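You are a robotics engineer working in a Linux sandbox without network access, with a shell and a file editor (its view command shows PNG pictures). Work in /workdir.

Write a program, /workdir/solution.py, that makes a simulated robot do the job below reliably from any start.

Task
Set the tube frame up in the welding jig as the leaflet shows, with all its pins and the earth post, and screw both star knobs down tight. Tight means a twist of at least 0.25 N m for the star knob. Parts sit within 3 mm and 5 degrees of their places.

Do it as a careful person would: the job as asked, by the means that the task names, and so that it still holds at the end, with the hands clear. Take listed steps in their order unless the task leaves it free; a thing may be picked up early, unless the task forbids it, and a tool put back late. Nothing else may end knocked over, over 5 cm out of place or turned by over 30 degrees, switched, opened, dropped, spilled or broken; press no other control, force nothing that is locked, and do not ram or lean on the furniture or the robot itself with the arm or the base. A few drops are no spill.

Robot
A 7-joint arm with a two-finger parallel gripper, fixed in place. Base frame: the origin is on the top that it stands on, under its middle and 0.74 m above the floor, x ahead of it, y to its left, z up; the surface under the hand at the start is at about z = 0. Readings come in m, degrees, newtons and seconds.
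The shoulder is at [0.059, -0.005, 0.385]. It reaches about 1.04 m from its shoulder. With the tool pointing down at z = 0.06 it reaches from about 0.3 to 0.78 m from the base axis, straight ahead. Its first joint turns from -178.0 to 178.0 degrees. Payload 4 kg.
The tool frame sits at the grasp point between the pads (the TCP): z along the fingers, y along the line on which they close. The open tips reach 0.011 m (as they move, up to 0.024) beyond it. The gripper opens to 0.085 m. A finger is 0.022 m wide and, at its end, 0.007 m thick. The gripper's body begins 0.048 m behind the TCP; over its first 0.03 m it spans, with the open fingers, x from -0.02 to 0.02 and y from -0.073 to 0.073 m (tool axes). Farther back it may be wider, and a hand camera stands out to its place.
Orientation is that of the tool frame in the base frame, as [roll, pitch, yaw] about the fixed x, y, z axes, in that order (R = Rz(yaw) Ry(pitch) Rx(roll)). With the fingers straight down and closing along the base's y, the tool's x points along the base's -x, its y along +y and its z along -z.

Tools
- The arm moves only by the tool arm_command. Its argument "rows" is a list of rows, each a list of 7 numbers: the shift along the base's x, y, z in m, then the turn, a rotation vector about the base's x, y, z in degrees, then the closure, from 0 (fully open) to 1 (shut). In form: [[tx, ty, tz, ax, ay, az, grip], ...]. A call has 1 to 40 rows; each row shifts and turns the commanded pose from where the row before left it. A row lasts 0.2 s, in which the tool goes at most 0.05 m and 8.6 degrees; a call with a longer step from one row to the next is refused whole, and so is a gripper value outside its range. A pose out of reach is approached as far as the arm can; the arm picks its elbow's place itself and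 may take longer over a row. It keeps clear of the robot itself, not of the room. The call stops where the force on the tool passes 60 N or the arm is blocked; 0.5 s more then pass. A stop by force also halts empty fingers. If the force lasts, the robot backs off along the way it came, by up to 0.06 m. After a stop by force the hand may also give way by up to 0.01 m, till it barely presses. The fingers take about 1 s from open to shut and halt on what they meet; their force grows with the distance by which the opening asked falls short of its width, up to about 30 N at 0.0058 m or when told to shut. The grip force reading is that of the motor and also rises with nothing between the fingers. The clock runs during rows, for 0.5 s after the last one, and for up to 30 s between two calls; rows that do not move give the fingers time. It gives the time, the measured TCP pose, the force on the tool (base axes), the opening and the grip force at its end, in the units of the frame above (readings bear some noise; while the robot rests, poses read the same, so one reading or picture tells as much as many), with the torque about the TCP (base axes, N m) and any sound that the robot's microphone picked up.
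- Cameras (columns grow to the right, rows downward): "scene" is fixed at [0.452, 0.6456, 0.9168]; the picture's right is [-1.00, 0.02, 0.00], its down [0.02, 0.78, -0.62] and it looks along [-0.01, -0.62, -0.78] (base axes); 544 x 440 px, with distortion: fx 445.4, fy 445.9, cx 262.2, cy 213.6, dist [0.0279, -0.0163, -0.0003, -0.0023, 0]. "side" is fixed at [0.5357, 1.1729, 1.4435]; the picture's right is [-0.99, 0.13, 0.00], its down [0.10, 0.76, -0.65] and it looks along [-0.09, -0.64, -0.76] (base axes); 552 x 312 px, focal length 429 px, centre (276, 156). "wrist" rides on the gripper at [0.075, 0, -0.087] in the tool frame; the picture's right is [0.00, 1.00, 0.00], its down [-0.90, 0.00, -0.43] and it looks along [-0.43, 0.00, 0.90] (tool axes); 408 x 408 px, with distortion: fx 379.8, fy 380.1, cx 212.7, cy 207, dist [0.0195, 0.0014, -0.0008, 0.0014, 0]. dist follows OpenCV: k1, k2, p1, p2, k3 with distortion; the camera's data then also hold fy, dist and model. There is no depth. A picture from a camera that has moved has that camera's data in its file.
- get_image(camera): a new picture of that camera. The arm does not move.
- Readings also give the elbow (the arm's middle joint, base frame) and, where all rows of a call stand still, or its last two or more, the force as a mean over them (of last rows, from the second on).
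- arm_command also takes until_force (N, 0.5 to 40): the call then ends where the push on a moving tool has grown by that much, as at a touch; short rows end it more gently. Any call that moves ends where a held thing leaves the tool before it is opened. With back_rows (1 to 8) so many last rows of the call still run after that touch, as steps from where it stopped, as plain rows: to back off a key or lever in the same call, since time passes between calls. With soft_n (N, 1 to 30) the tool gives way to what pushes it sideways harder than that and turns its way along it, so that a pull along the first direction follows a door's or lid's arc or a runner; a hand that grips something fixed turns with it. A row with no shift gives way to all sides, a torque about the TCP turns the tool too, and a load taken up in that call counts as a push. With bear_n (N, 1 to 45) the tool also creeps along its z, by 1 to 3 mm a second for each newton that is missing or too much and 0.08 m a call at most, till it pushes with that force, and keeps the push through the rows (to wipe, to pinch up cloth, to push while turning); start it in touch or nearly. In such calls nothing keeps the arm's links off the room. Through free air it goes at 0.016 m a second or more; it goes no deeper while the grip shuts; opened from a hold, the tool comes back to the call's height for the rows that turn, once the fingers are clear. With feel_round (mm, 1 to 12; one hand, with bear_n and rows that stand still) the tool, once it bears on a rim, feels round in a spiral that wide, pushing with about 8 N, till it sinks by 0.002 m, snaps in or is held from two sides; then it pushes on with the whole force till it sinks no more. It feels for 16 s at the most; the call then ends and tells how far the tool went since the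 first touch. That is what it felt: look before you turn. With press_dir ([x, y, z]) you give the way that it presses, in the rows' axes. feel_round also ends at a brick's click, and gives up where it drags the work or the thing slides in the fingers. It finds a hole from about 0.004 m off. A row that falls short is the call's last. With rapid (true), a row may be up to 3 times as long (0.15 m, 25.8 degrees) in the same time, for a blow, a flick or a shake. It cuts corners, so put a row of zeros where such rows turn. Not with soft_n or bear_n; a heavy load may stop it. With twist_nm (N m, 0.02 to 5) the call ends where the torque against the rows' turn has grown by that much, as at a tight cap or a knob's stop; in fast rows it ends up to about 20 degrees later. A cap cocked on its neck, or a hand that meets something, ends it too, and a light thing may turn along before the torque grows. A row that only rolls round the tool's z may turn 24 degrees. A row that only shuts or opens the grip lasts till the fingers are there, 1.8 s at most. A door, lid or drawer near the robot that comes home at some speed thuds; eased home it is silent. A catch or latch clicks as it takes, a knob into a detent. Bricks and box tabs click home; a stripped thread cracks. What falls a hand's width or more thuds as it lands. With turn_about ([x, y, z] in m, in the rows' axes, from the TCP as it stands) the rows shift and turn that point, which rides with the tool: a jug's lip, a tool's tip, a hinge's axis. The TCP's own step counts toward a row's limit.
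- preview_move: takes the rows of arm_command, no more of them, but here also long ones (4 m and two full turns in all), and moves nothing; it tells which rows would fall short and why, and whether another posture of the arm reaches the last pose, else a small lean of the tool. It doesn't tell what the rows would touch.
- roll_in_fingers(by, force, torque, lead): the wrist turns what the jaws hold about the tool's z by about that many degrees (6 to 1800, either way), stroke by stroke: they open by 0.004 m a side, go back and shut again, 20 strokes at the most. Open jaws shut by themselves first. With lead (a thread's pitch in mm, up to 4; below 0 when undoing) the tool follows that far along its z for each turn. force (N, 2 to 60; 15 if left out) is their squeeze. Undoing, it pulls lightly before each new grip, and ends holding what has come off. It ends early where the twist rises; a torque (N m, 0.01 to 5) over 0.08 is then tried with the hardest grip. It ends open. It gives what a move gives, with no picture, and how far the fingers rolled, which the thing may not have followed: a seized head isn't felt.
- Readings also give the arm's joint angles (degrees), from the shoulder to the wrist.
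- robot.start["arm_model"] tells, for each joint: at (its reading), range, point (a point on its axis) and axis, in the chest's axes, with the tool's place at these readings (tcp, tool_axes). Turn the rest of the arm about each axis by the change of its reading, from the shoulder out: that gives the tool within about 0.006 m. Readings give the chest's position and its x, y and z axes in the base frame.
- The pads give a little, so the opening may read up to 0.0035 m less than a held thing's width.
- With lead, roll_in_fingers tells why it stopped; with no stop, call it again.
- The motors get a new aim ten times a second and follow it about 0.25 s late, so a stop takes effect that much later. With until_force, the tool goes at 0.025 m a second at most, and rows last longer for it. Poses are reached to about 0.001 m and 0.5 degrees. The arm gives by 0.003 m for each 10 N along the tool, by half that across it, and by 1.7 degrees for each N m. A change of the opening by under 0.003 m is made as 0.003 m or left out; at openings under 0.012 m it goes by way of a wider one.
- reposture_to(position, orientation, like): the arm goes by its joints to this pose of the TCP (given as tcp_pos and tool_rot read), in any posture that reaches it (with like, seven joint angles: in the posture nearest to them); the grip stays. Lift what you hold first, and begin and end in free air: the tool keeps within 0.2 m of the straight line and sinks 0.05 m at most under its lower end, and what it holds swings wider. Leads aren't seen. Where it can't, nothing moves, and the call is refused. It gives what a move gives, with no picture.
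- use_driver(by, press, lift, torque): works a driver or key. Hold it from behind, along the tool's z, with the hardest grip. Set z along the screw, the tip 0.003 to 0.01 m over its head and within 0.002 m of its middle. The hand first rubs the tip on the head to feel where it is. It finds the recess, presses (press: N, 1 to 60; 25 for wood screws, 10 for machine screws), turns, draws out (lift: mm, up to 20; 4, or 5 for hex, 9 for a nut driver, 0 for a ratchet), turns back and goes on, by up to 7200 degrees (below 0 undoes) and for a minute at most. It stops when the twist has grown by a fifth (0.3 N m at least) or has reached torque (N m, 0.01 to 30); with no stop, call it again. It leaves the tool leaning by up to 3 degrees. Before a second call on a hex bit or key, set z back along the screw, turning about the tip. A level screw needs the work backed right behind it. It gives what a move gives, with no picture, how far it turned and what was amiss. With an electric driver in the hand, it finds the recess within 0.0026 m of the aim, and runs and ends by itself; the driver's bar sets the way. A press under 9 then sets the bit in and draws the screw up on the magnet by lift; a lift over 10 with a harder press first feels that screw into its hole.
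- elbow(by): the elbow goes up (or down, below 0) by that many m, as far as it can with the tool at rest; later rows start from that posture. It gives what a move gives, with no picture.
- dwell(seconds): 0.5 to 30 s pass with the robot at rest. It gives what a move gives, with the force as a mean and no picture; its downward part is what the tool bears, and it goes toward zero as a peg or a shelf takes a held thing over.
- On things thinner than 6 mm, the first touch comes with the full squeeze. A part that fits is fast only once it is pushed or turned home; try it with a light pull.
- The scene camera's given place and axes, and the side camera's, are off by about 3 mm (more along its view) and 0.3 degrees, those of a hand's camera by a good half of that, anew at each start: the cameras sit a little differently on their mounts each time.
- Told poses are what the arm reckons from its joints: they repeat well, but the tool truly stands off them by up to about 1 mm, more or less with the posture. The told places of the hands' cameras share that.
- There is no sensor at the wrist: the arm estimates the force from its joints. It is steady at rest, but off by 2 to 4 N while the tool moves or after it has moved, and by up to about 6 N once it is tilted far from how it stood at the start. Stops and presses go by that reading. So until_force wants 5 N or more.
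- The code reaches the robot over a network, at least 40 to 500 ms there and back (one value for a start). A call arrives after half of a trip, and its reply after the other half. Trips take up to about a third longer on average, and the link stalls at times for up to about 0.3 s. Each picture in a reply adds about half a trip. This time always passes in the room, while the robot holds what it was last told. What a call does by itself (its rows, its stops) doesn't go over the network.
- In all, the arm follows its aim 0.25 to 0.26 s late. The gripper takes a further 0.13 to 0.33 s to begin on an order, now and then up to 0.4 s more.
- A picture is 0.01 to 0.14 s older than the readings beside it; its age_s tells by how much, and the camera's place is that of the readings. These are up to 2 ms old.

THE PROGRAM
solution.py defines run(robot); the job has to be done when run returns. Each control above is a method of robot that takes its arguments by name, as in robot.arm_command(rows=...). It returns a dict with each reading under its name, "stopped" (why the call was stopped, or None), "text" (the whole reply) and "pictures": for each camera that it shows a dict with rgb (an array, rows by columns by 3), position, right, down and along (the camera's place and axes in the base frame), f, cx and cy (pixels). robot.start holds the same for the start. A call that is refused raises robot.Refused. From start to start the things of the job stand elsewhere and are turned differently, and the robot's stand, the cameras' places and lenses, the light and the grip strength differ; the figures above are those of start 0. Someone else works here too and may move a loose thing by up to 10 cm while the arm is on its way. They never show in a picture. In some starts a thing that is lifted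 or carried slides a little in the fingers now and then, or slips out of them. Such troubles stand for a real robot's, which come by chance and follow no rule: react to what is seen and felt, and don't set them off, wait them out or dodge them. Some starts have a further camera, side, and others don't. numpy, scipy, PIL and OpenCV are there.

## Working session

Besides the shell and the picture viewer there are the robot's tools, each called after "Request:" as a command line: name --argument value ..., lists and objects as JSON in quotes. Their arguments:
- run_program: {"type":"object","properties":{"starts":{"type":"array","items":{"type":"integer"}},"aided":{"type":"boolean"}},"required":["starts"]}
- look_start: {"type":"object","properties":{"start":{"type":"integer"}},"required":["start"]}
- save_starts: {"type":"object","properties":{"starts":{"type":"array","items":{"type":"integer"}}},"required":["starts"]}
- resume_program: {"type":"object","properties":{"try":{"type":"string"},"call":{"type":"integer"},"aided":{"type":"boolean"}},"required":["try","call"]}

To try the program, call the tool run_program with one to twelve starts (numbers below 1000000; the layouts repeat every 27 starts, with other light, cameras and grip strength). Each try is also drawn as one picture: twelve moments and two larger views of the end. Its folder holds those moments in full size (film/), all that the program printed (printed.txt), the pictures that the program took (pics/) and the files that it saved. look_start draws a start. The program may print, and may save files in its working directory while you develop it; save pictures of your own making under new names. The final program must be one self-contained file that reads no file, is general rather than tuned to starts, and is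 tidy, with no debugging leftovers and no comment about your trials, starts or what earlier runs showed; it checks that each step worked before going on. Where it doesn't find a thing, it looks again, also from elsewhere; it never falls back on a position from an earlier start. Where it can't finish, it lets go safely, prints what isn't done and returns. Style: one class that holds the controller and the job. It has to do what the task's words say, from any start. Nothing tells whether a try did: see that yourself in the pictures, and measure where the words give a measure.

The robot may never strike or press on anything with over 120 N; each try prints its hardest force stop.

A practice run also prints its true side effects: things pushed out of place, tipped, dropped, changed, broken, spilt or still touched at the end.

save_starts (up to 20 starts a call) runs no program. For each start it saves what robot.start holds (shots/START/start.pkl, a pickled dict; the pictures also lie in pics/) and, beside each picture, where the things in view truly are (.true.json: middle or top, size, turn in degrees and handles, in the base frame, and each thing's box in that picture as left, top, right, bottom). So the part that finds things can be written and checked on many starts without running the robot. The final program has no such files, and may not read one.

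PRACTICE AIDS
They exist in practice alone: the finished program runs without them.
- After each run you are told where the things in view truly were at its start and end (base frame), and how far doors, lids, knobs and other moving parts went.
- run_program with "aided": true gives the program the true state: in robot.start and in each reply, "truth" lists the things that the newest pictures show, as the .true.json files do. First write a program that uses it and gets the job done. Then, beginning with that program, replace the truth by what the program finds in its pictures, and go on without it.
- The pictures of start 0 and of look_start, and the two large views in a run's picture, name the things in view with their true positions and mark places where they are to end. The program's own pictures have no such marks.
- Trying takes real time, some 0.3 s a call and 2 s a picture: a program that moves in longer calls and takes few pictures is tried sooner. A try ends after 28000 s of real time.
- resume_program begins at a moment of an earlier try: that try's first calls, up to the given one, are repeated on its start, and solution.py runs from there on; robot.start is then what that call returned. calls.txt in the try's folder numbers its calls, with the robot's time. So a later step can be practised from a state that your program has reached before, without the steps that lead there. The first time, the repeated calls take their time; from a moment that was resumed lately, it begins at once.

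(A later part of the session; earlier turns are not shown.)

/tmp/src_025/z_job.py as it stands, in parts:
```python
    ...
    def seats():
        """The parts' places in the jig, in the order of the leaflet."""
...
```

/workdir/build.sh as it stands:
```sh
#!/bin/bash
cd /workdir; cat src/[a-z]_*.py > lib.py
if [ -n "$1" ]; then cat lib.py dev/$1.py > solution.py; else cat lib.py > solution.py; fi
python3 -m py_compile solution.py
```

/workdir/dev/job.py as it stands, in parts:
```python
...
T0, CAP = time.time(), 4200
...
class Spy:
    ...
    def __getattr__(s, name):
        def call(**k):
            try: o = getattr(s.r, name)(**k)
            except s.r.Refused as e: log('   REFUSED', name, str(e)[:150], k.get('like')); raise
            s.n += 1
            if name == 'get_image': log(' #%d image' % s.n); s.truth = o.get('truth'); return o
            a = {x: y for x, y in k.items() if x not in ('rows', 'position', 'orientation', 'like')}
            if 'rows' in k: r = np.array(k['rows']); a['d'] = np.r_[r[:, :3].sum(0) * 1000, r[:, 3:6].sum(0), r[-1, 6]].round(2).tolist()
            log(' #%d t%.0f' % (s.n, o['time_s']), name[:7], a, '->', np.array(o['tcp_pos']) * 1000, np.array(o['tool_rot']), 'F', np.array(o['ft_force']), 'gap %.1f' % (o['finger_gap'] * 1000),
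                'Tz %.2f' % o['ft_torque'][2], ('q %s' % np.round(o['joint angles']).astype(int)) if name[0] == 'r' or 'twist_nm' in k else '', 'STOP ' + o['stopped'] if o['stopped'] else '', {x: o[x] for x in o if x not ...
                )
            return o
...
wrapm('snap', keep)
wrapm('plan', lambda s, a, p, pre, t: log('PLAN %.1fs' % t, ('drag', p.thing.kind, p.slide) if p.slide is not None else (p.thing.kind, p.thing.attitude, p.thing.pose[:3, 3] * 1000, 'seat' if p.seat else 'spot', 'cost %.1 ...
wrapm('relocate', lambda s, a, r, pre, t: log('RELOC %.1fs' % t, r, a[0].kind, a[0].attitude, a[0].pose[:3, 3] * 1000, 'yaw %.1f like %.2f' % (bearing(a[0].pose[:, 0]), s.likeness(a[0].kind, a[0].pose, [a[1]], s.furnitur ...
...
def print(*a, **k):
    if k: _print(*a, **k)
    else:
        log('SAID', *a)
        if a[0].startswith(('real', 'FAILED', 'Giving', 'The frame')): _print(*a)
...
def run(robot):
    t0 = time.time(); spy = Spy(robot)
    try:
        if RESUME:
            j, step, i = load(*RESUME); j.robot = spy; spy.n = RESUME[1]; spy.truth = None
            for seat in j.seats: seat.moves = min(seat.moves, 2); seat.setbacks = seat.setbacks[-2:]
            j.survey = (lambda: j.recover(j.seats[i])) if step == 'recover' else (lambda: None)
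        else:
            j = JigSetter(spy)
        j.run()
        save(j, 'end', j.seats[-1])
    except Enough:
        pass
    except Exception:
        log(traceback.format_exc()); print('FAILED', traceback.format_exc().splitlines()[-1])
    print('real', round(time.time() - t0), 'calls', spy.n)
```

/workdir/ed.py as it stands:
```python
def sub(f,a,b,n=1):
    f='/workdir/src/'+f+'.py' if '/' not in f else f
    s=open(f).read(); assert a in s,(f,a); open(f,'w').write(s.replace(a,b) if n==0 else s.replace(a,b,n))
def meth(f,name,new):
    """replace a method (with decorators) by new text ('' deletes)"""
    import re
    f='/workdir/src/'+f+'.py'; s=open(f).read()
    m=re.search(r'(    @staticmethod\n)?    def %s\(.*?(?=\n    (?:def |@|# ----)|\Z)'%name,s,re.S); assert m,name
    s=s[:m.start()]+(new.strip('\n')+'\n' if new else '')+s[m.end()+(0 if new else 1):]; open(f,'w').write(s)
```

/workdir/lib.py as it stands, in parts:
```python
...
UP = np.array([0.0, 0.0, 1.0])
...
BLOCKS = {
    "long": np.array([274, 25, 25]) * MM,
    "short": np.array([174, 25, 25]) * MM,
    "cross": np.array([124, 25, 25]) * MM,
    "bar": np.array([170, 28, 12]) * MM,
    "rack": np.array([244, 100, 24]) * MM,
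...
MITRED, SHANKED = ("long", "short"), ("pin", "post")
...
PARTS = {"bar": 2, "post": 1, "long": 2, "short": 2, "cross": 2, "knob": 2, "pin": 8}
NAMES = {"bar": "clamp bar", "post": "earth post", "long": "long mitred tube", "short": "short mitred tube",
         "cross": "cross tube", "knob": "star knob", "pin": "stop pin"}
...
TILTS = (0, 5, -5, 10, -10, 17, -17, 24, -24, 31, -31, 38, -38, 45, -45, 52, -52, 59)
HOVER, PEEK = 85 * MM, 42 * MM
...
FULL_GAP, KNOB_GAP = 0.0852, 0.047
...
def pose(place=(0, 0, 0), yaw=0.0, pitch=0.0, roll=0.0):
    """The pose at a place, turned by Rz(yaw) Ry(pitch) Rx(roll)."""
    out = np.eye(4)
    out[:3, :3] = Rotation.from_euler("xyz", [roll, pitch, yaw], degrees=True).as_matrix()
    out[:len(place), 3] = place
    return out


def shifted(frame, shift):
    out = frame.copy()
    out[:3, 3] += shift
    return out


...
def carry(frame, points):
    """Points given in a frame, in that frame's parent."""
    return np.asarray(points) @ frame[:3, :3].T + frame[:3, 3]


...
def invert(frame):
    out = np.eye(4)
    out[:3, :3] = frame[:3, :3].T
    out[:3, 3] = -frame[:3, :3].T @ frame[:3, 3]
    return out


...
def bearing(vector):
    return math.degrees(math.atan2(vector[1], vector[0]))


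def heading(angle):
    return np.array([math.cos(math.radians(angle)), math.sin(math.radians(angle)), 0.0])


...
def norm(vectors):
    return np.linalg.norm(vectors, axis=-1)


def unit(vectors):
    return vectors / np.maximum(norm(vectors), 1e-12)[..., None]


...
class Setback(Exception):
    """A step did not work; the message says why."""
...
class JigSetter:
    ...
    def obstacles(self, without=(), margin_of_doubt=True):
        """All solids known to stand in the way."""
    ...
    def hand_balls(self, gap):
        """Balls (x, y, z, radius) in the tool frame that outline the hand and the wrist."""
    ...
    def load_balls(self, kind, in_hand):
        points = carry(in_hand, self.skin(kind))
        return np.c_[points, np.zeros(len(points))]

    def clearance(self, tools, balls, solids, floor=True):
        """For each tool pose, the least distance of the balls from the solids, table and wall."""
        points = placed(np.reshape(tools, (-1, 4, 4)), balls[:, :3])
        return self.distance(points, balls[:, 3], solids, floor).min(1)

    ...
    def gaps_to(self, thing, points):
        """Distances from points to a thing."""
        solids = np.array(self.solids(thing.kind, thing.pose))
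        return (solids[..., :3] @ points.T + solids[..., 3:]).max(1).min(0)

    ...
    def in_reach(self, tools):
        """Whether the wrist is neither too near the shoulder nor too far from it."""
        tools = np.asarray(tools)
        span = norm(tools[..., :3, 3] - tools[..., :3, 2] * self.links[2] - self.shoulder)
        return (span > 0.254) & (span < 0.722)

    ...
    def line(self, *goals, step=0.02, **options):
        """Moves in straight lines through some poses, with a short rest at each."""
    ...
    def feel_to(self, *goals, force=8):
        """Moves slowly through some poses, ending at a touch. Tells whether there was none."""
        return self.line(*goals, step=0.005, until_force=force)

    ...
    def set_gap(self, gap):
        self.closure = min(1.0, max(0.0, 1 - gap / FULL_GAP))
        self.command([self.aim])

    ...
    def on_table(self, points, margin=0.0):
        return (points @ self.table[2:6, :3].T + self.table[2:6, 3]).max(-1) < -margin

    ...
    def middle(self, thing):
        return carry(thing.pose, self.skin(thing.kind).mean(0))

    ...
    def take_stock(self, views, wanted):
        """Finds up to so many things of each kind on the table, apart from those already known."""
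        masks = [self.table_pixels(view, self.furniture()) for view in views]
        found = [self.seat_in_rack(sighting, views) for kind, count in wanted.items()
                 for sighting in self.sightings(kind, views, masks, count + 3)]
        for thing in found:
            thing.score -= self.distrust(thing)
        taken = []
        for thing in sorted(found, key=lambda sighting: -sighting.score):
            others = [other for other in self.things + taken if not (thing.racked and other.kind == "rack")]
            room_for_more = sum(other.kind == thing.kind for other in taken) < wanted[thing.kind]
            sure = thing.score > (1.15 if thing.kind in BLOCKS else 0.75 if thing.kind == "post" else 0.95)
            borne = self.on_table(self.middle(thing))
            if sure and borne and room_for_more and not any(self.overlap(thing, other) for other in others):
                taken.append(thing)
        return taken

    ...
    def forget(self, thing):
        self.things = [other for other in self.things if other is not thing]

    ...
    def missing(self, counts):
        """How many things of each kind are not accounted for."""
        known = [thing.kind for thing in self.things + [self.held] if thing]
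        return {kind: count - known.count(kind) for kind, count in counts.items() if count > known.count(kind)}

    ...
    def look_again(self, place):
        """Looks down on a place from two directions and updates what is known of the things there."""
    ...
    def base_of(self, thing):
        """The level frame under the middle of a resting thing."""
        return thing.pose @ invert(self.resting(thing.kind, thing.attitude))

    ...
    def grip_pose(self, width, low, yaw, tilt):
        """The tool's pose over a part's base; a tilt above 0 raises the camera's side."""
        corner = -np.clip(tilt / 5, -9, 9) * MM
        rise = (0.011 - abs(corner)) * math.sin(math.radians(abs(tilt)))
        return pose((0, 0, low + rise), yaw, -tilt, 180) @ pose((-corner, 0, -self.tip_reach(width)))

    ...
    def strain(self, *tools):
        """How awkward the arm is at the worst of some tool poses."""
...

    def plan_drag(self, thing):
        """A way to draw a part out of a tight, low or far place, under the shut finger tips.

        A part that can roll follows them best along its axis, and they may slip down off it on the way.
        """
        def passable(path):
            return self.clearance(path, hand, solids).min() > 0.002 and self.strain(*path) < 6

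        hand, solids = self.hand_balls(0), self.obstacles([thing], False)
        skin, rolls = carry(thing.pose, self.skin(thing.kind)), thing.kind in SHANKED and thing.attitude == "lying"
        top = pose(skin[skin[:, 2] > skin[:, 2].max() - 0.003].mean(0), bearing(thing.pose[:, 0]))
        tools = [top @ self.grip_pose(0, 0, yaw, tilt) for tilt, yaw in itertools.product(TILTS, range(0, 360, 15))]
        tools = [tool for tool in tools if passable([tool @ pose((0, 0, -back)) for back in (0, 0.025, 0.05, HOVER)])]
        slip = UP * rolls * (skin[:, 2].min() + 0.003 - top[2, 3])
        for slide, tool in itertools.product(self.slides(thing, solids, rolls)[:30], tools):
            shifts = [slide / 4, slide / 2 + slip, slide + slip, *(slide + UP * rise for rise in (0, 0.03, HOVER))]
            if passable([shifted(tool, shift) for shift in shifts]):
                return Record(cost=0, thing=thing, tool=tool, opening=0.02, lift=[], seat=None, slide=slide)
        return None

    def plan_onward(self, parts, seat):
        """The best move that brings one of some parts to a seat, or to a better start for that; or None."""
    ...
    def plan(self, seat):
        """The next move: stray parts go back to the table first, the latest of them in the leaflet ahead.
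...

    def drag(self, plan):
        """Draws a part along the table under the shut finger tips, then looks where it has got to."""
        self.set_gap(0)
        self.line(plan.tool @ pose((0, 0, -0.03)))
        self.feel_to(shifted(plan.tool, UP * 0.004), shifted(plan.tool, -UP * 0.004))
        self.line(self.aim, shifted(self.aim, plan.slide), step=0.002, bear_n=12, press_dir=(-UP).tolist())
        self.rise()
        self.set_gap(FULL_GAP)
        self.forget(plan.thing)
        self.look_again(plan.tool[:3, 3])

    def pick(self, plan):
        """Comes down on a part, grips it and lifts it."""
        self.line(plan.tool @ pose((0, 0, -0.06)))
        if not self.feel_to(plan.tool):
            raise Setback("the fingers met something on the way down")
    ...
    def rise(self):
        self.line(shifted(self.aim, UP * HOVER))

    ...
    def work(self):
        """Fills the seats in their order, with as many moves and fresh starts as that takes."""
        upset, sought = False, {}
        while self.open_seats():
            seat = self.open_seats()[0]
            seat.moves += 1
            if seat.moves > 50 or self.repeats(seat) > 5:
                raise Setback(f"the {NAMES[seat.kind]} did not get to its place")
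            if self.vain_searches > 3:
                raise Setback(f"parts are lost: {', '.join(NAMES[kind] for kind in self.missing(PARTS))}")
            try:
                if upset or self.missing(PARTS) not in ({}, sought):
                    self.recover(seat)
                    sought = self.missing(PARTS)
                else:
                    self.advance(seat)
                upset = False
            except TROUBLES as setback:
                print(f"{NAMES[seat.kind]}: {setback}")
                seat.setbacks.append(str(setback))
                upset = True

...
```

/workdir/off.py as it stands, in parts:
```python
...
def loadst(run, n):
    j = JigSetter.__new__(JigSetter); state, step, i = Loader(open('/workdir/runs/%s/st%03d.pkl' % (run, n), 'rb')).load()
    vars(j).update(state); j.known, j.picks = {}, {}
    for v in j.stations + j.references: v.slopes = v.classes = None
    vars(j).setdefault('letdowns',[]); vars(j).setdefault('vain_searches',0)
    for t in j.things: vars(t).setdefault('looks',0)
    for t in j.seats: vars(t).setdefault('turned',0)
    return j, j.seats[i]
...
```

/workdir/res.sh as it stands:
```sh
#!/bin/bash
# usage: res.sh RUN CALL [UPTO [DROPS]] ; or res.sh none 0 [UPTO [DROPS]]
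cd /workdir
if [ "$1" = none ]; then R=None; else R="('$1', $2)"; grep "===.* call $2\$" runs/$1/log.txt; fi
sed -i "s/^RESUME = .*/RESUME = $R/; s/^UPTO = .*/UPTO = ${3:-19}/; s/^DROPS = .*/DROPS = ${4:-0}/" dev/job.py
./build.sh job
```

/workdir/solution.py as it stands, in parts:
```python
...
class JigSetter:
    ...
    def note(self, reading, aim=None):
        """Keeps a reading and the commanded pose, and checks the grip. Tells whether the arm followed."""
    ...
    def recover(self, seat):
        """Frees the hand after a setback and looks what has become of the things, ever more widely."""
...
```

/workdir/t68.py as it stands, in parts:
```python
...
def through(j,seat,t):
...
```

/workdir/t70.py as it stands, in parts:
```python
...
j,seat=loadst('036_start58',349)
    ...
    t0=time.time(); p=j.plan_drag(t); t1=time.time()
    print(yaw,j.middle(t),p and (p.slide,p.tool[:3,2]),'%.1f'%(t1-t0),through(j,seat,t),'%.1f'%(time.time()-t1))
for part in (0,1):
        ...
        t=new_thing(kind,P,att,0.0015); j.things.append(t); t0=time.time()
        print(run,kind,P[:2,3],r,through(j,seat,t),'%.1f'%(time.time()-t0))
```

View /workdir/v/a.png

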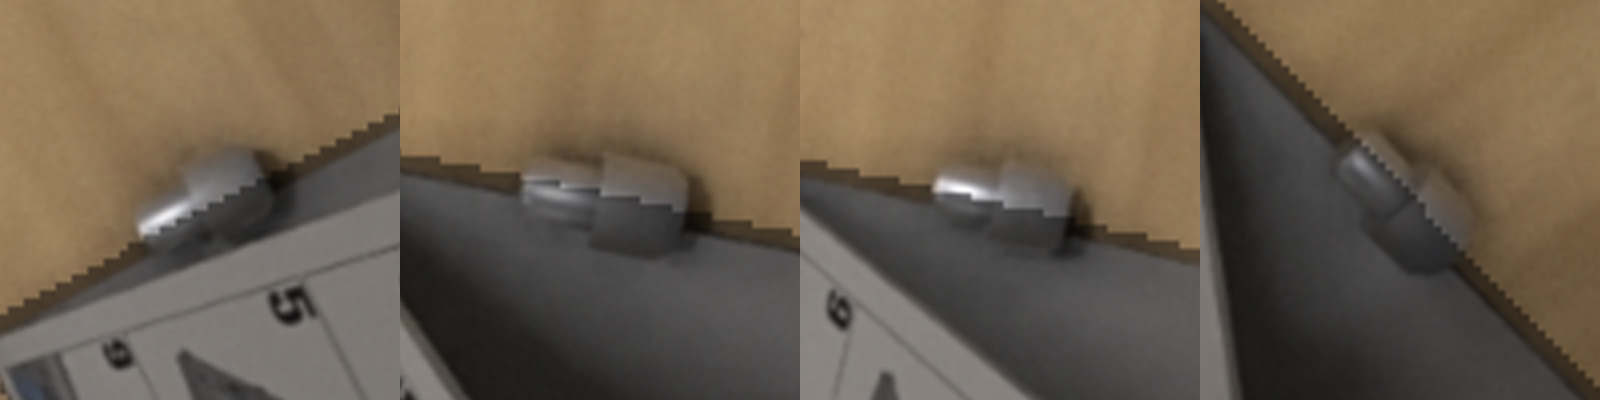

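```bash
cd /workdir; export OMP_NUM_THREADS=1; cat > e1.py <<'E'
from ed import *
meth('g_plan','slides','''    def slides(self, thing, solids):
        """Shifts along the table that give a part more room or bring it nearer, the best first."""
        load, bottom = self.load_balls(thing.kind, np.eye(4)), carry(thing.pose, self.skin(thing.kind))[:, 2].min()
        beside, found = [solid for solid in solids if solid[0, 2] < 0.99 or -solid[0, 3] > bottom + 0.004], []
        for length, side in itertools.product((0.01, 0.02, 0.03, 0.05, 0.08, 0.12), range(0, 360, 15)):
            path = np.array([shifted(thing.pose, shift) for shift in np.linspace(0, heading(side) * length, 6)])
            room = self.clearance(path, load, beside, False)
            headroom = self.clearance([shifted(frame, UP * 0.07) for frame in path], load, beside, False)
            far = (norm((path[:, :3, 3] - self.shoulder)[:, :2]) - 0.7).clip(0, None)
            ease = np.minimum(room, 0.035) + np.minimum(headroom, 0.035) - far / 2
            if room.min() > min(room[0] - 0.0005, 0.015) and ease[-1] > ease[0] + 0.005:
                found.append((ease[-1] - length / 20, heading(side) * length))
        return [slide for _, slide in sorted(found, key=lambda entry: -entry[0])]

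    def clear_stroke(self, tools, slide, solids, shunned=()):
        """The first of some tool poses that the shut hand can come to, slide from and then rise from; or None.

        Till it slides, it keeps off the shunned solids too.
        """
        paths, hand = np.repeat(tools[:, None], 10, 1), self.hand_balls(0)
        paths[:, :5, :3, 3] -= tools[:, None, :3, 2] * np.array([0, 0.012, 0.025, 0.05, HOVER])[:, None]
        paths[:, 5:, :3, 3] += [slide / 4, slide / 2, slide, slide + UP * 0.03, slide + UP * HOVER]
        paths = paths[self.in_reach(paths).all(1)]
        for step in range(10):
            if len(paths):
                paths = paths[self.clearance(paths[:, step], hand, [*solids, *shunned] if step < 5 else solids) > 0.002]
        return next((path[0] for path in paths if self.strain(*path[[0, 4, 7, 9]]) < 6), None)
''')
meth('g_plan','plan_drag','''    def plan_drag(self, thing):
        """A way to bring a part out of a tight, low or far place with the shut finger tips.

        They bear on its top. One that rolls is rather pushed from behind, by fingers that do not lean over it.
        """
        solids, skin = self.obstacles([thing], False), carry(thing.pose, self.skin(thing.kind))
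        top, foot = skin[skin[:, 2] > skin[:, 2].max() - 0.003].mean(0), self.base_of(thing)[:3, 3]
        hands = np.array([self.grip_pose(0, 0, yaw + bearing(thing.pose[:, 0]), tilt)
                          for tilt, yaw in itertools.product(TILTS, range(0, 360, 15))])
        slides, strokes = self.slides(thing, solids)[:30], []
        if thing.kind in SHANKED and thing.attitude == "lying":
            for lean, slide, behind in itertools.product((0.3, 1), slides, (0.028, 0.036, 0.046)):
                way = unit(slide)
                tools = pose(foot + UP * 0.007 - way * behind) @ hands[-hands[:, :3, 2] @ way < lean]
                strokes.append((tools, slide + way * (behind - 0.022), self.solids(thing.kind, thing.pose)))
        for tools, slide, shunned in strokes + [(pose(top) @ hands, slide, []) for slide in slides]:
            if (tool := self.clear_stroke(tools, slide, solids, shunned)) is not None:
                return Record(cost=0, thing=thing, tool=tool, opening=0.02, lift=[], seat=None, slide=slide,
                              pushes=bool(shunned))
        return None
''')
meth('h_handle','drag','''    def drag(self, plan):
        """Moves a part along the table before or under the shut finger tips, then looks where it has got to."""
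        self.set_gap(0)
        self.line(plan.tool @ pose((0, 0, -0.04)))
        if not plan.pushes:
            self.feel_to(shifted(plan.tool, UP * 0.004), shifted(plan.tool, -UP * 0.004))
            self.line(self.aim, shifted(self.aim, plan.slide), step=0.002, bear_n=12, press_dir=(-UP).tolist())
        elif self.feel_to(plan.tool):
            self.feel_to(shifted(plan.tool, plan.slide))
        self.line(self.aim @ pose((0, 0, -0.02)))
        self.rise()
        self.set_gap(FULL_GAP)
        self.forget(plan.thing)
        self.look_again(self.middle(plan.thing) + plan.slide / 2)
''')
sub('f_find','''            sure = thing.score > (1.15 if thing.kind in BLOCKS else 0.75 if thing.kind == "post" else 0.95)
            borne = self.on_table(self.middle(thing))
''','''            needed = 1.15 if thing.kind in BLOCKS else 0.75 if thing.kind == "post" else 0.95
            sure, borne = thing.score > needed - 0.1 * self.vain_searches, self.on_table(self.middle(thing))
''')
sub('f_find','''        """Finds up to so many things of each kind on the table, apart from those already known."""
''','''        """Finds up to so many things of each kind on the table, apart from those already known.

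        Each search that was in vain makes it content with less proof.
        """
''')
sub('z_job','''                raise Setback(f"parts are lost: {', '.join(NAMES[kind] for kind in self.missing(PARTS))}")
''','''                raise Setback("a part is lost")
''')
E
python e1.py; cat src/[a-z]_*.py > lib.py; sed -i 's/print(yaw,j.middle(t),p and (p.slide,p.tool\[:3,2\])/print(yaw,j.middle(t),p and (p.slide,p.tool[:3,2],p.pushes)/; s/,through(j,seat,t),.%.1f.%(time.time()-t1))/)/' t70.py; python - <<'E'
s=open('/workdir/t70.py').read()
s=s.replace("print(run,kind,P[:2,3],r,through(j,seat,t),'%.1f'%(time.time()-t0))","p=j.plan_drag(t); print(run,kind,P[:2,3],r,p and (p.slide,p.tool[:3,2],p.pushes),'%.1f'%(time.time()-t0))")
open('/workdir/t70.py','w').write(s)
E
python t70.py
```

```text
-25 [0.6408 0.3406 0.012 ] (array([0.  , 0.05, 0.  ]), array([ 0.6566, -0.551 , -0.515 ]), False) 17.5
0 [0.6407 0.3345 0.012 ] (array([-0.0129,  0.0483,  0.    ]), array([ 0.6061, -0.6061, -0.515 ]), False) 18.3
30 [0.6408 0.3373 0.012 ] (array([0.025 , 0.0433, 0.    ]), array([ 0.5   , -0.5   , -0.7071]), False) 14.9
60 [0.6413 0.3428 0.012 ] (array([0.0129, 0.0483, 0.    ]), array([ 0.4353, -0.4353, -0.788 ]), False) 16.4
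90 [0.642  0.3447 0.012 ] (array([0.0485, 0.028 , 0.    ]), array([ 0.6061, -0.6061, -0.515 ]), True) 6.0
120 [0.6427 0.3423 0.012 ] (array([-0.0129,  0.0483,  0.    ]), array([ 0.2034, -0.3522, -0.9135]), False) 12.6
155 [0.6432 0.3344 0.012 ] (array([-0.0129,  0.0483,  0.    ]), array([ 0.3531, -0.5043, -0.788 ]), False) 18.6
200 [0.6433 0.3405 0.012 ] (array([-0.025 ,  0.0433,  0.    ]), array([ 0.3531, -0.5043, -0.788 ]), False) 17.6
035_start45 bar [ 0.8148 -0.0188] ['drag80', 'ok'] (array([-0.06  , -0.1039,  0.    ]), array([ 0.1232, -0.1224, -0.9848]), False) 0.3
035_start45 pin [ 0.7852 -0.2153] ['drag80', 'ok'] (array([-0.047 ,  0.0814,  0.    ]), array([ 0.0589, -0.5117, -0.8572]), True) 0.8
035_start47 bar [0.3671 0.7085] ['drag80', 'ok'] (array([-0.0773, -0.0207,  0.    ]), array([ 0.0973,  0.1438, -0.9848]), False) 0.3
035_start47 bar [0.3783 0.7733] ['drag120', 'ok'] (array([-0.1039, -0.06  ,  0.    ]), array([ 0.2346,  0.3323, -0.9135]), False) 0.3
035_start47 bar [0.4085 0.7948] ['drag120', 'ok'] (array([-0.06  , -0.1039,  0.    ]), array([ 0.2775,  0.4339, -0.8572]), False) 0.3
035_start51 bar [0.4823 0.2347] ['drag30', 'ok'] (array([-0.03,  0.  ,  0.  ]), array([-0.,  0., -1.]), False) 0.8
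035_start53 pin [0.6507 0.5381] ['drag80', 'ok'] (array([-0.018 , -0.0312,  0.    ]), array([ 0.3942,  0.1003, -0.9135]), True) 0.3
035_start55 post [0.3885 0.5943] ['drag50', 'ok'] (array([-0.0354,  0.0354,  0.    ]), array([ 0.,  0., -1.]), False) 12.1
035_start55 bar [0.6101 0.4405] ['drag20', 'ok'] (array([-0.0173,  0.01  ,  0.    ]), array([ 0., -0., -1.]), False) 0.3
035_start48 pin [0.8499 0.2969] ['drag120', 'ok'] (array([-0.1247,  0.072 ,  0.    ]), array([ 0.6753,  0.5279, -0.515 ]), True) 0.4
035_start50 pin [ 0.8135 -0.1457] ['drag80', 'ok'] (array([-0.0745, -0.043 ,  0.    ]), array([ 0.2821, -0.7358, -0.6157]), True) 0.5
035_start50 pin [0.8272 0.1482] ['clear', 'ok'] (array([-0.0192, -0.0715,  0.    ]), array([ 0.2799, -0.0846, -0.9563]), True) 0.6
035_start52 pin [0.4259 0.3183] ['clear', 'ok'] (array([ 0.0541, -0.0145,  0.    ]), array([-0.2916, -0.0216, -0.9563]), True) 0.3
035_start54 pin [ 0.6386 -0.0379] ['clear', 'drag30', 'ok'] (array([ 0.0831, -0.0223,  0.    ]), array([ 0.2354, -0.8242, -0.515 ]), True) 3.0
035_start54 pin [ 0.7495 -0.1921] ['FAIL'] (array([ 0.0184, -0.0184,  0.    ]), array([ 0.0773, -0.6108, -0.788 ]), True) 0.4
035_start54 pin [ 0.794  -0.1817] ['FAIL'] (array([-0.0255, -0.0255,  0.    ]), array([ 0.2327, -0.825 , -0.515 ]), True) 0.4
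```

```bash
cd /workdir; export OMP_NUM_THREADS=1; cat > t72.py <<'E'
from t68 import *
j,seat=loadst('045_start220',259)
t=[t for t in j.things if t.kind=='pin' and not t.seat][0]
lf=[t for t in j.things if t.kind=='leaflet'][0]
print(j.middle(t),t.pose[:3,2],carry(invert(lf.pose),j.middle(t)),j.gaps_to(lf,carry(t.pose,j.skin('pin'))).min())
solids=j.obstacles([t],False); own=j.solids('pin',t.pose); foot=j.base_of(t)[:3,3]
print([(round(bearing(s)),round(norm(s)*1000)) for s in j.slides(t,solids)])
hands=np.array([j.grip_pose(0,0,yaw,tilt) for tilt,yaw in itertools.product(TILTS,range(0,360,15))])
for low in (0.007,0.012):
  for side in range(0,195,15):
    row=[]
    for behind in (0.022,0.028,0.036,0.046,0.056):
        way=heading(side); tools=pose(foot+UP*low-way*behind)@hands
        tool=j.clear_stroke(tools,way*(0.03+behind-0.022),solids,own)
        row.append('      -      ' if tool is None else 'b%4.0f t%2.0f l%.1f'%(bearing(-tool[:3,2]),math.degrees(math.acos(-tool[2,2])),-tool[:3,2]@way))
    print(low,side,' | '.join(row))
E
python t72.py
```

```text
[0.6415 0.3441 0.012 ] [ 0.8799 -0.4752  0.    ] [-0.2269  0.1079  0.012 ] 0.002008383761761192
[(90, 50), (105, 50), (120, 50), (105, 80), (120, 80), (135, 80), (150, 80), (75, 50), (135, 50), (120, 120), (135, 120), (150, 120), (90, 30), (75, 30), (60, 50), (105, 30), (60, 30), (90, 80), (45, 50), (105, 120), (45, 30), (120, 30), (90, 20), (75, 20), (75, 80), (60, 20), (30, 50), (30, 30), (105, 20), (45, 20), (60, 80), (90, 120), (165, 120), (135, 30), (30, 20), (45, 80), (120, 20), (30, 80), (150, 50), (15, 30), (15, 20), (15, 50), (45, 10), (30, 10), (60, 10), (15, 10), (75, 10), (90, 10), (135, 20), (0, 20), (0, 30), (0, 10), (-15, 10), (105, 10), (75, 120), (120, 10), (150, 30), (0, 50), (165, 80)]
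0.007 0       -       |       -       | b 120 t31 l-0.3 | b 120 t31 l-0.3 | b 120 t31 l-0.3
0.007 15       -       |       -       | b 135 t59 l-0.4 |       -       |       -      
0.007 30       -       |       -       |       -       |       -       |       -      
0.007 45       -       |       -       |       -       |       -       |       -      
0.007 60       -       |       -       |       -       |       -       |       -      
0.007 75       -       |       -       |       -       |       -       |       -      
0.007 90       -       |       -       |       -       |       -       |       -      
0.007 105       -       |       -       |       -       |       -       |       -      
0.007 120       -       |       -       |       -       |       -       |       -      
0.007 135       -       |       -       |       -       |       -       |       -      
0.007 150       -       |       -       |       -       |       -       |       -      
0.007 165       -       |       -       |       -       |       -       |       -      
0.007 180       -       |       -       |       -       | b 135 t45 l0.5 | b 135 t45 l0.5
0.012 0       -       |       -       | b 120 t31 l-0.3 | b 120 t31 l-0.3 | b 120 t31 l-0.3
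0.012 15       -       |       -       | b 135 t59 l-0.4 |       -       |       -      
0.012 30       -       |       -       |       -       |       -       |       -      
0.012 45       -       |       -       |       -       |       -       |       -      
0.012 60       -       |       -       |       -       |       -       |       -      
0.012 75       -       |       -       |       -       |       -       |       -      
0.012 90       -       |       -       |       -       |       -       |       -      
0.012 105       -       |       -       |       -       |       -       |       -      
0.012 120       -       |       -       |       -       |       -       |       -      
0.012 135       -       |       -       |       -       |       -       |       -      
0.012 150       -       |       -       |       -       |       -       |       -      
0.012 165       -       |       -       |       -       | b 135 t59 l0.7 | b 135 t59 l0.7
0.012 180       -       |       -       |       -       | b 135 t45 l0.5 | b 135 t45 l0.5
```

```bash
cd /workdir; export OMP_NUM_THREADS=1; cat > e1.py <<'E'
from ed import *
sub('g_plan','itertools.product((0.01, 0.02, 0.03, 0.05, 0.08, 0.12), range(0, 360, 15))','itertools.product((0.01, 0.02, 0.03, 0.05, 0.08, 0.12), np.arange(0, 360, 7.5))')
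meth('g_plan','plan_drag','''    def plan_drag(self, thing):
        """A way to bring a part out of a tight, low or far place with the shut finger tips.

        They bear on its top; one that rolls is rather pushed from behind.
        """
        solids, skin = self.obstacles([thing], False), carry(thing.pose, self.skin(thing.kind))
        top, foot = skin[skin[:, 2] > skin[:, 2].max() - 0.003].mean(0), self.base_of(thing)[:3, 3]
        hands = np.array([self.grip_pose(0, 0, yaw + bearing(thing.pose[:, 0]), tilt)
                          for tilt, yaw in itertools.product(TILTS, range(0, 360, 15))])
        slides = self.slides(thing, solids)
        strokes = [(top, slide, []) for slide in slides[:40]]
        if thing.kind in SHANKED and thing.attitude == "lying":
            own = self.solids(thing.kind, thing.pose)
            strokes = [(foot + UP * 0.007 - unit(slide) * behind, slide + unit(slide) * (behind - 0.022), own)
                       for slide in slides for behind in (0.034, 0.048)] + strokes
        for start, slide, shunned in strokes:
            if (tool := self.clear_stroke(pose(start) @ hands, slide, solids, shunned)) is not None:
                return Record(cost=0, thing=thing, tool=tool, opening=0.02, lift=[], seat=None, slide=slide,
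                              pushes=bool(shunned))
        return None
''')
E
python e1.py; cat src/[a-z]_*.py > lib.py; cat > t73.py <<'E'
from t68 import *
j,seat=loadst('045_start220',259)
t=[t for t in j.things if t.kind=='pin' and not t.seat][0]
for k in range(5):
    t0=time.time()
    try: p=j.plan(seat)
    except Setback as e: print('FAIL'); break
    if p.slide is None: print('pick',p.thing.kind,p.tool[:3,2],time.time()-t0); break
    print(j.middle(t),round(bearing(p.slide)),norm(p.slide),p.pushes,p.tool[:3,2],'%.1f'%(time.time()-t0))
    t.pose=shifted(t.pose,p.slide-unit(p.slide)*0.015*p.pushes)
E
python t73.py & python t70.py; wait
```

```text
[0.6415 0.3441 0.012 ] 15 0.042 True [ 0.5901 -0.6217 -0.515 ] 20.4
[0.6675 0.3511 0.012 ] 142 0.07600000000000001 True [ 0.5424 -0.5716 -0.6157] 2.7
pick pin [-0.0414 -0.0767 -0.9962] 6.567760229110718
-25 [0.6408 0.3406 0.012 ] (array([0.0317, 0.0042, 0.    ]), array([ 0.452 , -0.6455, -0.6157]), True) 21.4
0 [0.6407 0.3345 0.012 ] (array([0.032, 0.   , 0.   ]), array([ 0.3536, -0.6124, -0.7071]), True) 28.8
30 [0.6408 0.3373 0.012 ] (array([0.0218, 0.0029, 0.    ]), array([ 0.3536, -0.6124, -0.7071]), True) 16.0
60 [0.6413 0.3428 0.012 ] (array([0.0599, 0.016 , 0.    ]), array([ 0.6061, -0.6061, -0.515 ]), True) 15.1
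90 [0.642  0.3447 0.012 ] (array([-0.1275,  0.0342,  0.    ]), array([ 0.5572, -0.5572, -0.6157]), True) 6.4
120 [0.6427 0.3423 0.012 ] (array([0.0309, 0.0083, 0.    ]), array([ 0.6061, -0.6061, -0.515 ]), True) 17.2
155 [0.6432 0.3344 0.012 ] (array([0.032, 0.   , 0.   ]), array([ 0.452 , -0.6455, -0.6157]), True) 29.3
200 [0.6433 0.3405 0.012 ] (array([0.0357, 0.0047, 0.    ]), array([ 0.452 , -0.6455, -0.6157]), True) 29.0
035_start45 bar [ 0.8148 -0.0188] ['drag80', 'ok'] (array([-0.0487, -0.0635,  0.    ]), array([ 0.1232, -0.1224, -0.9848]), False) 0.6
035_start45 pin [ 0.7852 -0.2153] ['drag80', 'ok'] (array([-0.0645,  0.0841,  0.    ]), array([ 0.2263, -0.5726, -0.788 ]), True) 0.4
035_start47 bar [0.3671 0.7085] ['drag80', 'ok'] (array([-0.119 , -0.0157,  0.    ]), array([ 0.0973,  0.1438, -0.9848]), False) 0.5
035_start47 bar [0.3783 0.7733] ['drag120', 'ok'] (array([-0.0952, -0.0731,  0.    ]), array([ 0.2346,  0.3323, -0.9135]), False) 0.4
035_start47 bar [0.4085 0.7948] ['drag120', 'ok'] (array([-0.06  , -0.1039,  0.    ]), array([ 0.2775,  0.4339, -0.8572]), False) 0.4
035_start51 bar [0.4823 0.2347] ['drag30', 'ok'] (array([-0.0297,  0.0039,  0.    ]), array([-0.,  0., -1.]), False) 1.0
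035_start53 pin [0.6507 0.5381] ['drag80', 'ok'] (array([-0.085 , -0.0352,  0.    ]), array([ 0.515 , -0.0065, -0.8572]), True) 0.4
035_start55 post [0.3885 0.5943] ['drag50', 'ok'] (array([-0.0354,  0.0354,  0.    ]), array([ 0.,  0., -1.]), False) 14.5
035_start55 bar [0.6101 0.4405] ['drag20', 'ok'] (array([-0.0173,  0.01  ,  0.    ]), array([ 0., -0., -1.]), False) 0.8
035_start48 pin [0.8499 0.2969] ['drag120', 'ok'] (array([-0.1158,  0.0889,  0.    ]), array([ 0.4851,  0.3792, -0.788 ]), True) 0.9
035_start50 pin [ 0.8135 -0.1457] ['drag80', 'ok'] (array([-0.0797, -0.046 ,  0.    ]), array([ 0.3068, -0.8004, -0.515 ]), True) 1.4
035_start50 pin [0.8272 0.1482] ['clear', 'ok'] (array([-0.0172, -0.1309,  0.    ]), array([ 0.1736, -0.0055, -0.9848]), True) 1.1
035_start52 pin [0.4259 0.3183] ['clear', 'ok'] (array([ 0.0573, -0.0237,  0.    ]), array([-0.076 , -0.3996, -0.9135]), True) 0.6
035_start54 pin [ 0.6386 -0.0379] ['clear', 'drag30', 'ok'] (array([ 0.1024, -0.0274,  0.    ]), array([ 0.3635, -0.6065, -0.7071]), True) 5.7
035_start54 pin [ 0.7495 -0.1921] ['FAIL'] (array([-0.0172,  0.1309,  0.    ]), array([ 0.0646, -0.511 , -0.8572]), True) 0.5
035_start54 pin [ 0.794  -0.1817] ['FAIL'] (array([-0.0172,  0.1309,  0.    ]), array([ 0.1671, -0.5925, -0.788 ]), True) 0.6
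```

```bash
cd /workdir; sed -i 's/^T0, CAP = .*/T0, CAP = time.time(), 420/' dev/job.py; python - <<'E'
s=open('/workdir/dev/job.py').read()
a="        def call(**k):\n"
if 'CAP: raise Enough' not in s: s=s.replace(a,a+"            if time.time() - T0 > CAP: raise Enough\n")
s=s.replace("('drag', p.thing.kind, p.slide)","('drag', p.thing.kind, p.slide * 1000, p.pushes, p.tool[:3, 2])")
open('/workdir/dev/job.py','w').write(s)
E
cat > r220.sh <<'F'
bash res.sh 044_start220 195 8 0; python - <<'E'
s=open('/workdir/solution.py').read()
a="            j.survey = (lambda: j.recover(j.seats[i])) if step == 'recover' else (lambda: None)\n"
assert a in s
s=s.replace(a,"            j.note(robot.start); j.closure = 0.0; spy.n = 249; j.things = [t for t in j.things if t.kind != 'pin' or t.seat]; j.survey = lambda: j.look_again(np.array([0.611, 0.408, 0]))\n")
open('/workdir/solution.py','w').write(s)
E
F
bash r220.sh
```

```text
=== ADVANCE seat 7 pin [-150.    0.] call 195
```

Request:
resume_program --try "043_start220" --call 249 --aided true

```text
start 220: the program ran to its end; ended at 845 s after 89 calls; force stops 0; side effects: none; picture: runs/046_start220/film.png
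truly, at the start (base frame, m): short mitred tube middle [0.337, -0.266, 0.013], turned -5.0 degrees; long mitred tube middle [0.464, -0.155, 0.013], turned 1.0 degrees; cross tube middle [0.46, -0.305, 0.013], turned -90.0 degrees; clamp bar middle [0.403, 0.321, 0.006], turned 6.0 degrees; short mitred tube middle [0.225, -0.391, 0.013], turned 115.0 degrees; long mitred tube middle [0.376, -0.205, 0.013], turned 0.0 degrees; cross tube middle [0.604, -0.311, 0.013], turned -137.0 degrees; clamp bar middle [0.397, 0.403, 0.006], turned 6.0 degrees; stop pin middle [0.16, 0.554, 0.02], turned 130.0 degrees; stop pin middle [0.267, 0.59, 0.02], turned 70.0 degrees; stop pin middle [0.482, 0.625, 0.02], turned 80.0 degrees; stop pin middle [0.063, 0.26, 0.02], turned 158.0 degrees; stop pin middle [0.131, 0.49, 0.02], turned -158.0 degrees; stop pin middle [0.107, 0.395, 0.02], turned -90.0 degrees; stop pin middle [0.611, 0.408, 0.02], turned -123.0 degrees; stop pin middle [0.564, 0.389, 0.02], turned 155.0 degrees
truly, at the end (base frame, m): short mitred tube middle [0.337, -0.266, 0.013], turned -5.0 degrees; long mitred tube middle [0.464, -0.155, 0.013], turned 1.0 degrees; cross tube middle [0.46, -0.305, 0.013], turned -90.0 degrees; clamp bar middle [0.403, 0.321, 0.006], turned 6.0 degrees; short mitred tube middle [0.225, -0.391, 0.013], turned 115.0 degrees; long mitred tube middle [0.376, -0.205, 0.013], turned 0.0 degrees; cross tube middle [0.604, -0.311, 0.013], turned -137.0 degrees; clamp bar middle [0.397, 0.403, 0.006], turned 6.0 degrees; stop pin middle [0.32, 0.0, 0.042], turned 70.0 degrees; stop pin middle [0.32, -0.05, 0.042], turned -20.0 degrees; stop pin middle [0.32, 0.2, 0.042], turned 65.0 degrees; stop pin middle [0.22, 0.0, 0.042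], turned 114.0 degrees; stop pin middle [0.42, 0.2, 0.042], turned 142.0 degrees; stop pin middle [0.22, 0.2, 0.042], turned -165.0 degrees; stop pin middle [0.42, 0.0, 0.042], turned -152.0 degrees; stop pin middle [0.32, 0.25, 0.042], turned 154.0 degrees
CUT at seat 8
real 276 calls 338
```

```bash
cd /workdir; cp final_1215.py solution.py; grep "SAID\|PLAN\|===\|RELOC\|STOCK\|STRAY\|until_force\|bear_n" runs/046_start220/log.txt | cut -c1-230 | head -60
```

```text
STOCK ['post upright jig[-490.  244.   -9.] roll -0 pitch -0 s1.33 | true off None tilt None', 'knob upright jig[-108.  151.  -27.] roll 0 pitch 0 s1.25 | true off None tilt None', 'pin lying jig[-243.  321.  -28.] roll 0 pitch -0
=== ADVANCE seat 7 pin [-150.    0.] call 254
PLAN 13.8s ('drag', 'pin', array([40.57, 10.87,  0.  ]), True, array([ 0.47, -0.63, -0.62]))
RELOC 0.8s False pin lying [624.8  353.28  12.01] yaw -8.1 like 0.32
=== ADVANCE seat 7 pin [-150.    0.] call 259
PLAN 11.6s ('drag', 'pin', array([40.57, 10.87,  0.  ]), True, array([ 0.47, -0.63, -0.62]))
RELOC 0.8s True pin lying [625.29 353.66  12.01] yaw -6.5 like 0.36
 #265 t675 arm_com {'until_force': 8, 'd': [20.5, -24.0, -24.6, 0.0, 0.0, 0.0, 1.0]} -> [601.  343.6  31.4] [179.7 -52.1 -49.2] F [-0.4  1.8  1.7] gap 0.0 Tz -0.05   
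 #266 t678 arm_com {'until_force': 8, 'd': [40.6, 10.9, 0.0, 0.0, 0.0, 0.0, 1.0]} -> [641.4 355.4  31.5] [179.7 -52.1 -49.3] F [-2.6  2.1 -0.1] gap 0.0 Tz 0.13   
STOCK ['pin lying jig[-255.  348.  -28.] roll -0 pitch -0 s1.17 | true off [1. 0. 0.] tilt 90']
=== ADVANCE seat 7 pin [-150.    0.] call 273
PLAN 1.2s ('drag', 'pin', array([-60.29,  46.27,   0.  ]), True, array([ 0.47, -0.53, -0.71]))
RELOC 0.4s True pin lying [657.88 370.86  12.01] yaw -61.0 like 0.35
 #279 t702 arm_com {'until_force': 8, 'd': [19.8, -20.2, -28.3, 0.0, 0.0, 0.0, 1.0]} -> [699.5 334.4  32.2] [180.  -44.8 -45.5] F [-1.6  1.8  0.7] gap 0.0 Tz 0.08   
 #280 t706 arm_com {'until_force': 8, 'd': [-60.3, 46.3, 0.0, 0.0, 0.0, 0.0, 1.0]} -> [638.9 381.1  32.9] [-179.9  -44.8  -45.5] F [-0.5  1.6  1.2] gap 0.0 Tz -0.11   
STOCK ['post upright jig[-490.  244.   -9.] roll -0 pitch -0 s1.29 | true off None tilt None', 'pin lying jig[-293.  298.  -28.] roll -0 pitch 0 s1.18 | true off [1. 1. 0.] tilt 90']
=== ADVANCE seat 7 pin [-150.    0.] call 287
PLAN 4.0s ('pin', 'lying', array([608.27, 409.6 ,  12.01]), 'spot', 'cost 8.5', 'tilt', -5, -5, 'open 42', 'hand', array([25.61, -0.  , 13.09]), 1)
RELOC 0.6s True pin lying [606.66 408.59  12.01] yaw -58.3 like 0.33
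 #292 t740 arm_com {'until_force': 8, 'd': [2.9, -4.4, -59.8, 0.0, 0.0, 0.0, 0.51]} -> [619.9 388.1  27.2] [-180.     5.   122.9] F [-0.6  1.7  0.1] gap 42.0 Tz 0.07   
 #298 t753 arm_com {'until_force': 8, 'd': [-0.1, 0.0, -43.8, 0.5, -0.1, 0.0, 1.0]} -> [218.9 635.3  27.4] [180.    4.8  75.8] F [-0.8  1.8  2.4] gap 23.5 Tz 0.11   
=== ADVANCE seat 7 pin [-150.    0.] call 300
PLAN 1.1s ('pin', 'lying', array([225.06, 658.89,  12.01]), 'spot', 'cost 5.5', 'tilt', -17, 73, 'open 42', 'hand', array([-27.09,  -0.  ,  25.59]), 1)
RELOC 0.5s True pin lying [224.75 659.33  12.01] yaw -103.6 like 0.42
 #305 t772 arm_com {'until_force': 8, 'd': [4.1, 17.1, -57.4, 0.0, 0.0, 0.0, 0.51]} -> [216.5 626.6  28.5] [ 179.9   17.2 -103.5] F [-1.6  0.9 -1.3] gap 41.5 Tz 0.07   
 #313 t792 arm_com {'until_force': 8, 'd': [-0.4, -0.3, -43.6, -0.2, 0.1, 0.0, 1.0]} -> [212.5 625.9  34.4] [-179.7  -72.7   60.8] F [-1.7 -2.4  2.4] gap 23.5 Tz 0.06   
=== ADVANCE seat 7 pin [-150.    0.] call 315
PLAN 1.0s ('pin', 'upright', array([220.32, 639.98,   0.01]), 'seat', 'cost 1.0', 'tilt', 0, 0, 'open 42', 'hand', array([ 0.  , -0.  , 44.41]), 1)
RELOC 0.5s True pin upright [220.54 640.74   0.01] yaw 61.0 like 0.43
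 #323 t814 arm_com {'until_force': 8, 'd': [0.0, 0.0, -60.0, 0.0, 0.0, 0.0, 0.51]} -> [220.3 640.7  44.1] [179.9  -0.3  75.7] F [-0.8  1.8  0. ] gap 42.0 Tz 0.15   
 #331 t828 arm_com {'until_force': 20, 'd': [-0.1, -0.1, -23.0, 0.0, 0.0, 0.0, 1.0]} -> [320.2 250.   66.2] [179.9  -0.8  45.1] F [-1.5  1.7 -0.1] gap 24.0 Tz 0.06   
=== ADVANCE seat 8 long [ 0. 75.] call 338
SAID CUT
SAID real 276 calls 338
```

```bash
cd /workdir; export OMP_NUM_THREADS=1; cat > e1.py <<'E'
from ed import *
meth('h_handle','drag','''    def push(self, plan):
        """Comes down behind a part and pushes it along. Where something resists, the hand goes back the way it came."""
        way_back = [self.aim]
        self.line(plan.tool @ pose((0, 0, -0.04)))
        for goal in (plan.tool, shifted(plan.tool, plan.slide)):
            if not self.feel_to(goal):
                self.line(*way_back)
                raise Setback("the fingers met something as they pushed it")
            way_back.insert(0, goal)

    def drag(self, plan):
        """Moves a part along the table before or under the shut finger tips, then looks where it has got to."""
        self.set_gap(0)
        if plan.pushes:
            self.push(plan)
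        else:
            self.line(plan.tool @ pose((0, 0, -0.03)))
            self.feel_to(shifted(plan.tool, UP * 0.004), shifted(plan.tool, -UP * 0.004))
            self.line(self.aim, shifted(self.aim, plan.slide), step=0.002, bear_n=12, press_dir=(-UP).tolist())
        self.rise()
        self.set_gap(FULL_GAP)
        self.forget(plan.thing)
        self.look_again(self.middle(plan.thing) + plan.slide / 2)
''')
meth('g_plan','clear_stroke','''    def clear_stroke(self, tools, slide, solids, shunned):
        """The first of some tool poses that the shut hand can come to, slide from, rise and open; or None.

        Till it slides, it keeps off the shunned solids too.
        """
        paths = np.repeat(tools[:, None], 10, 1)
        paths[:, :5, :3, 3] -= tools[:, None, :3, 2] * np.array([0, 0.012, 0.025, 0.05, HOVER])[:, None]
        paths[:, 5:, :3, 3] += [slide / 4, slide / 2, slide, slide + UP * 0.03, slide + UP * HOVER]
        paths = paths[self.in_reach(paths).all(1)]
        stages = [(0, [*solids, *shunned])] * 5 + [(0, solids)] * 4 + [(FULL_GAP, solids)]
        for step, (gap, round_about) in enumerate(stages):
            if len(paths):
                paths = paths[self.clearance(paths[:, step], self.hand_balls(gap), round_about) > 0.002]
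        return next((path[0] for path in paths if self.strain(*path[[0, 4, 7, 9]]) < 6), None)
''')
E
python e1.py; cat src/[a-z]_*.py > lib.py; python t73.py & python t70.py; wait; awk 'length>120' lib.py
```

```text
[0.6415 0.3441 0.012 ] -8 0.036000000000000004 True [ 0.095  -0.3955 -0.9135] 25.3
[0.6623 0.3413 0.012 ] 158 0.14600000000000002 True [ 0.5424 -0.5716 -0.6157] 2.1
pick pin [ 0. -0. -1.] 4.027735471725464
-25 [0.6408 0.3406 0.012 ] (array([0.036, 0.   , 0.   ]), array([ 0.1762, -0.484 , -0.8572]), True) 20.3
0 [0.6407 0.3345 0.012 ] (array([0.022, 0.   , 0.   ]), array([ 0.3536, -0.6124, -0.7071]), True) 17.1
30 [0.6408 0.3373 0.012 ] (array([0.0218, 0.0029, 0.    ]), array([ 0.3536, -0.6124, -0.7071]), True) 13.4
60 [0.6413 0.3428 0.012 ] (array([-0.1448,  0.0191,  0.    ]), array([ 0.5572, -0.5572, -0.6157]), True) 8.9
90 [0.642  0.3447 0.012 ] (array([-0.1275,  0.0342,  0.    ]), array([ 0.5572, -0.5572, -0.6157]), True) 3.9
120 [0.6427 0.3423 0.012 ] (array([0.0213, 0.0057, 0.    ]), array([ 0.3536, -0.6124, -0.7071]), True) 12.9
155 [0.6432 0.3344 0.012 ] (array([ 0.0357, -0.0047,  0.    ]), array([ 0.1762, -0.484 , -0.8572]), True) 15.6
200 [0.6433 0.3405 0.012 ] (array([0.036, 0.   , 0.   ]), array([ 0.1762, -0.484 , -0.8572]), True) 11.7
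035_start45 bar [ 0.8148 -0.0188] ['drag80', 'ok'] (array([-0.0487, -0.0635,  0.    ]), array([ 0.1232, -0.1224, -0.9848]), False) 0.4
035_start45 pin [ 0.7852 -0.2153] ['drag80', 'ok'] (array([-0.0645,  0.0841,  0.    ]), array([ 0.2263, -0.5726, -0.788 ]), True) 0.4
035_start47 bar [0.3671 0.7085] ['drag80', 'ok'] (array([-0.119 , -0.0157,  0.    ]), array([ 0.0973,  0.1438, -0.9848]), False) 0.4
035_start47 bar [0.3783 0.7733] ['drag120', 'ok'] (array([-0.0952, -0.0731,  0.    ]), array([ 0.2346,  0.3323, -0.9135]), False) 0.4
035_start47 bar [0.4085 0.7948] ['drag120', 'ok'] (array([-0.06  , -0.1039,  0.    ]), array([ 0.2775,  0.4339, -0.8572]), False) 0.3
035_start51 bar [0.4823 0.2347] ['drag30', 'ok'] (array([-0.0297,  0.0039,  0.    ]), array([-0.,  0., -1.]), False) 0.8
035_start53 pin [0.6507 0.5381] ['drag80', 'ok'] (array([-0.085 , -0.0352,  0.    ]), array([ 0.515 , -0.0065, -0.8572]), True) 0.3
035_start55 post [0.3885 0.5943] ['drag50', 'ok'] (array([-0.0354,  0.0354,  0.    ]), array([ 0.,  0., -1.]), False) 9.1
035_start55 bar [0.6101 0.4405] ['drag20', 'ok'] (array([-0.0173,  0.01  ,  0.    ]), array([ 0., -0., -1.]), False) 0.4
035_start48 pin [0.8499 0.2969] ['drag120', 'ok'] (array([-0.1158,  0.0889,  0.    ]), array([ 0.4851,  0.3792, -0.788 ]), True) 0.6
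035_start50 pin [ 0.8135 -0.1457] ['drag80', 'ok'] (array([-0.0797, -0.046 ,  0.    ]), array([ 0.3068, -0.8004, -0.515 ]), True) 1.0
035_start50 pin [0.8272 0.1482] ['clear', 'ok'] (array([-0.0172, -0.1309,  0.    ]), array([ 0.1736, -0.0055, -0.9848]), True) 0.8
035_start52 pin [0.4259 0.3183] ['clear', 'ok'] (array([ 0.0573, -0.0237,  0.    ]), array([-0.076 , -0.3996, -0.9135]), True) 0.5
035_start54 pin [ 0.6386 -0.0379] ['clear', 'drag30', 'ok'] (array([ 0.1024, -0.0274,  0.    ]), array([ 0.0129, -0.7879, -0.6157]), True) 4.0
035_start54 pin [ 0.7495 -0.1921] ['FAIL'] (array([-0.0172,  0.1309,  0.    ]), array([ 0.0646, -0.511 , -0.8572]), True) 0.3
035_start54 pin [ 0.794  -0.1817] ['FAIL'] (array([-0.0172,  0.1309,  0.    ]), array([ 0.1671, -0.5925, -0.788 ]), True) 0.3
```

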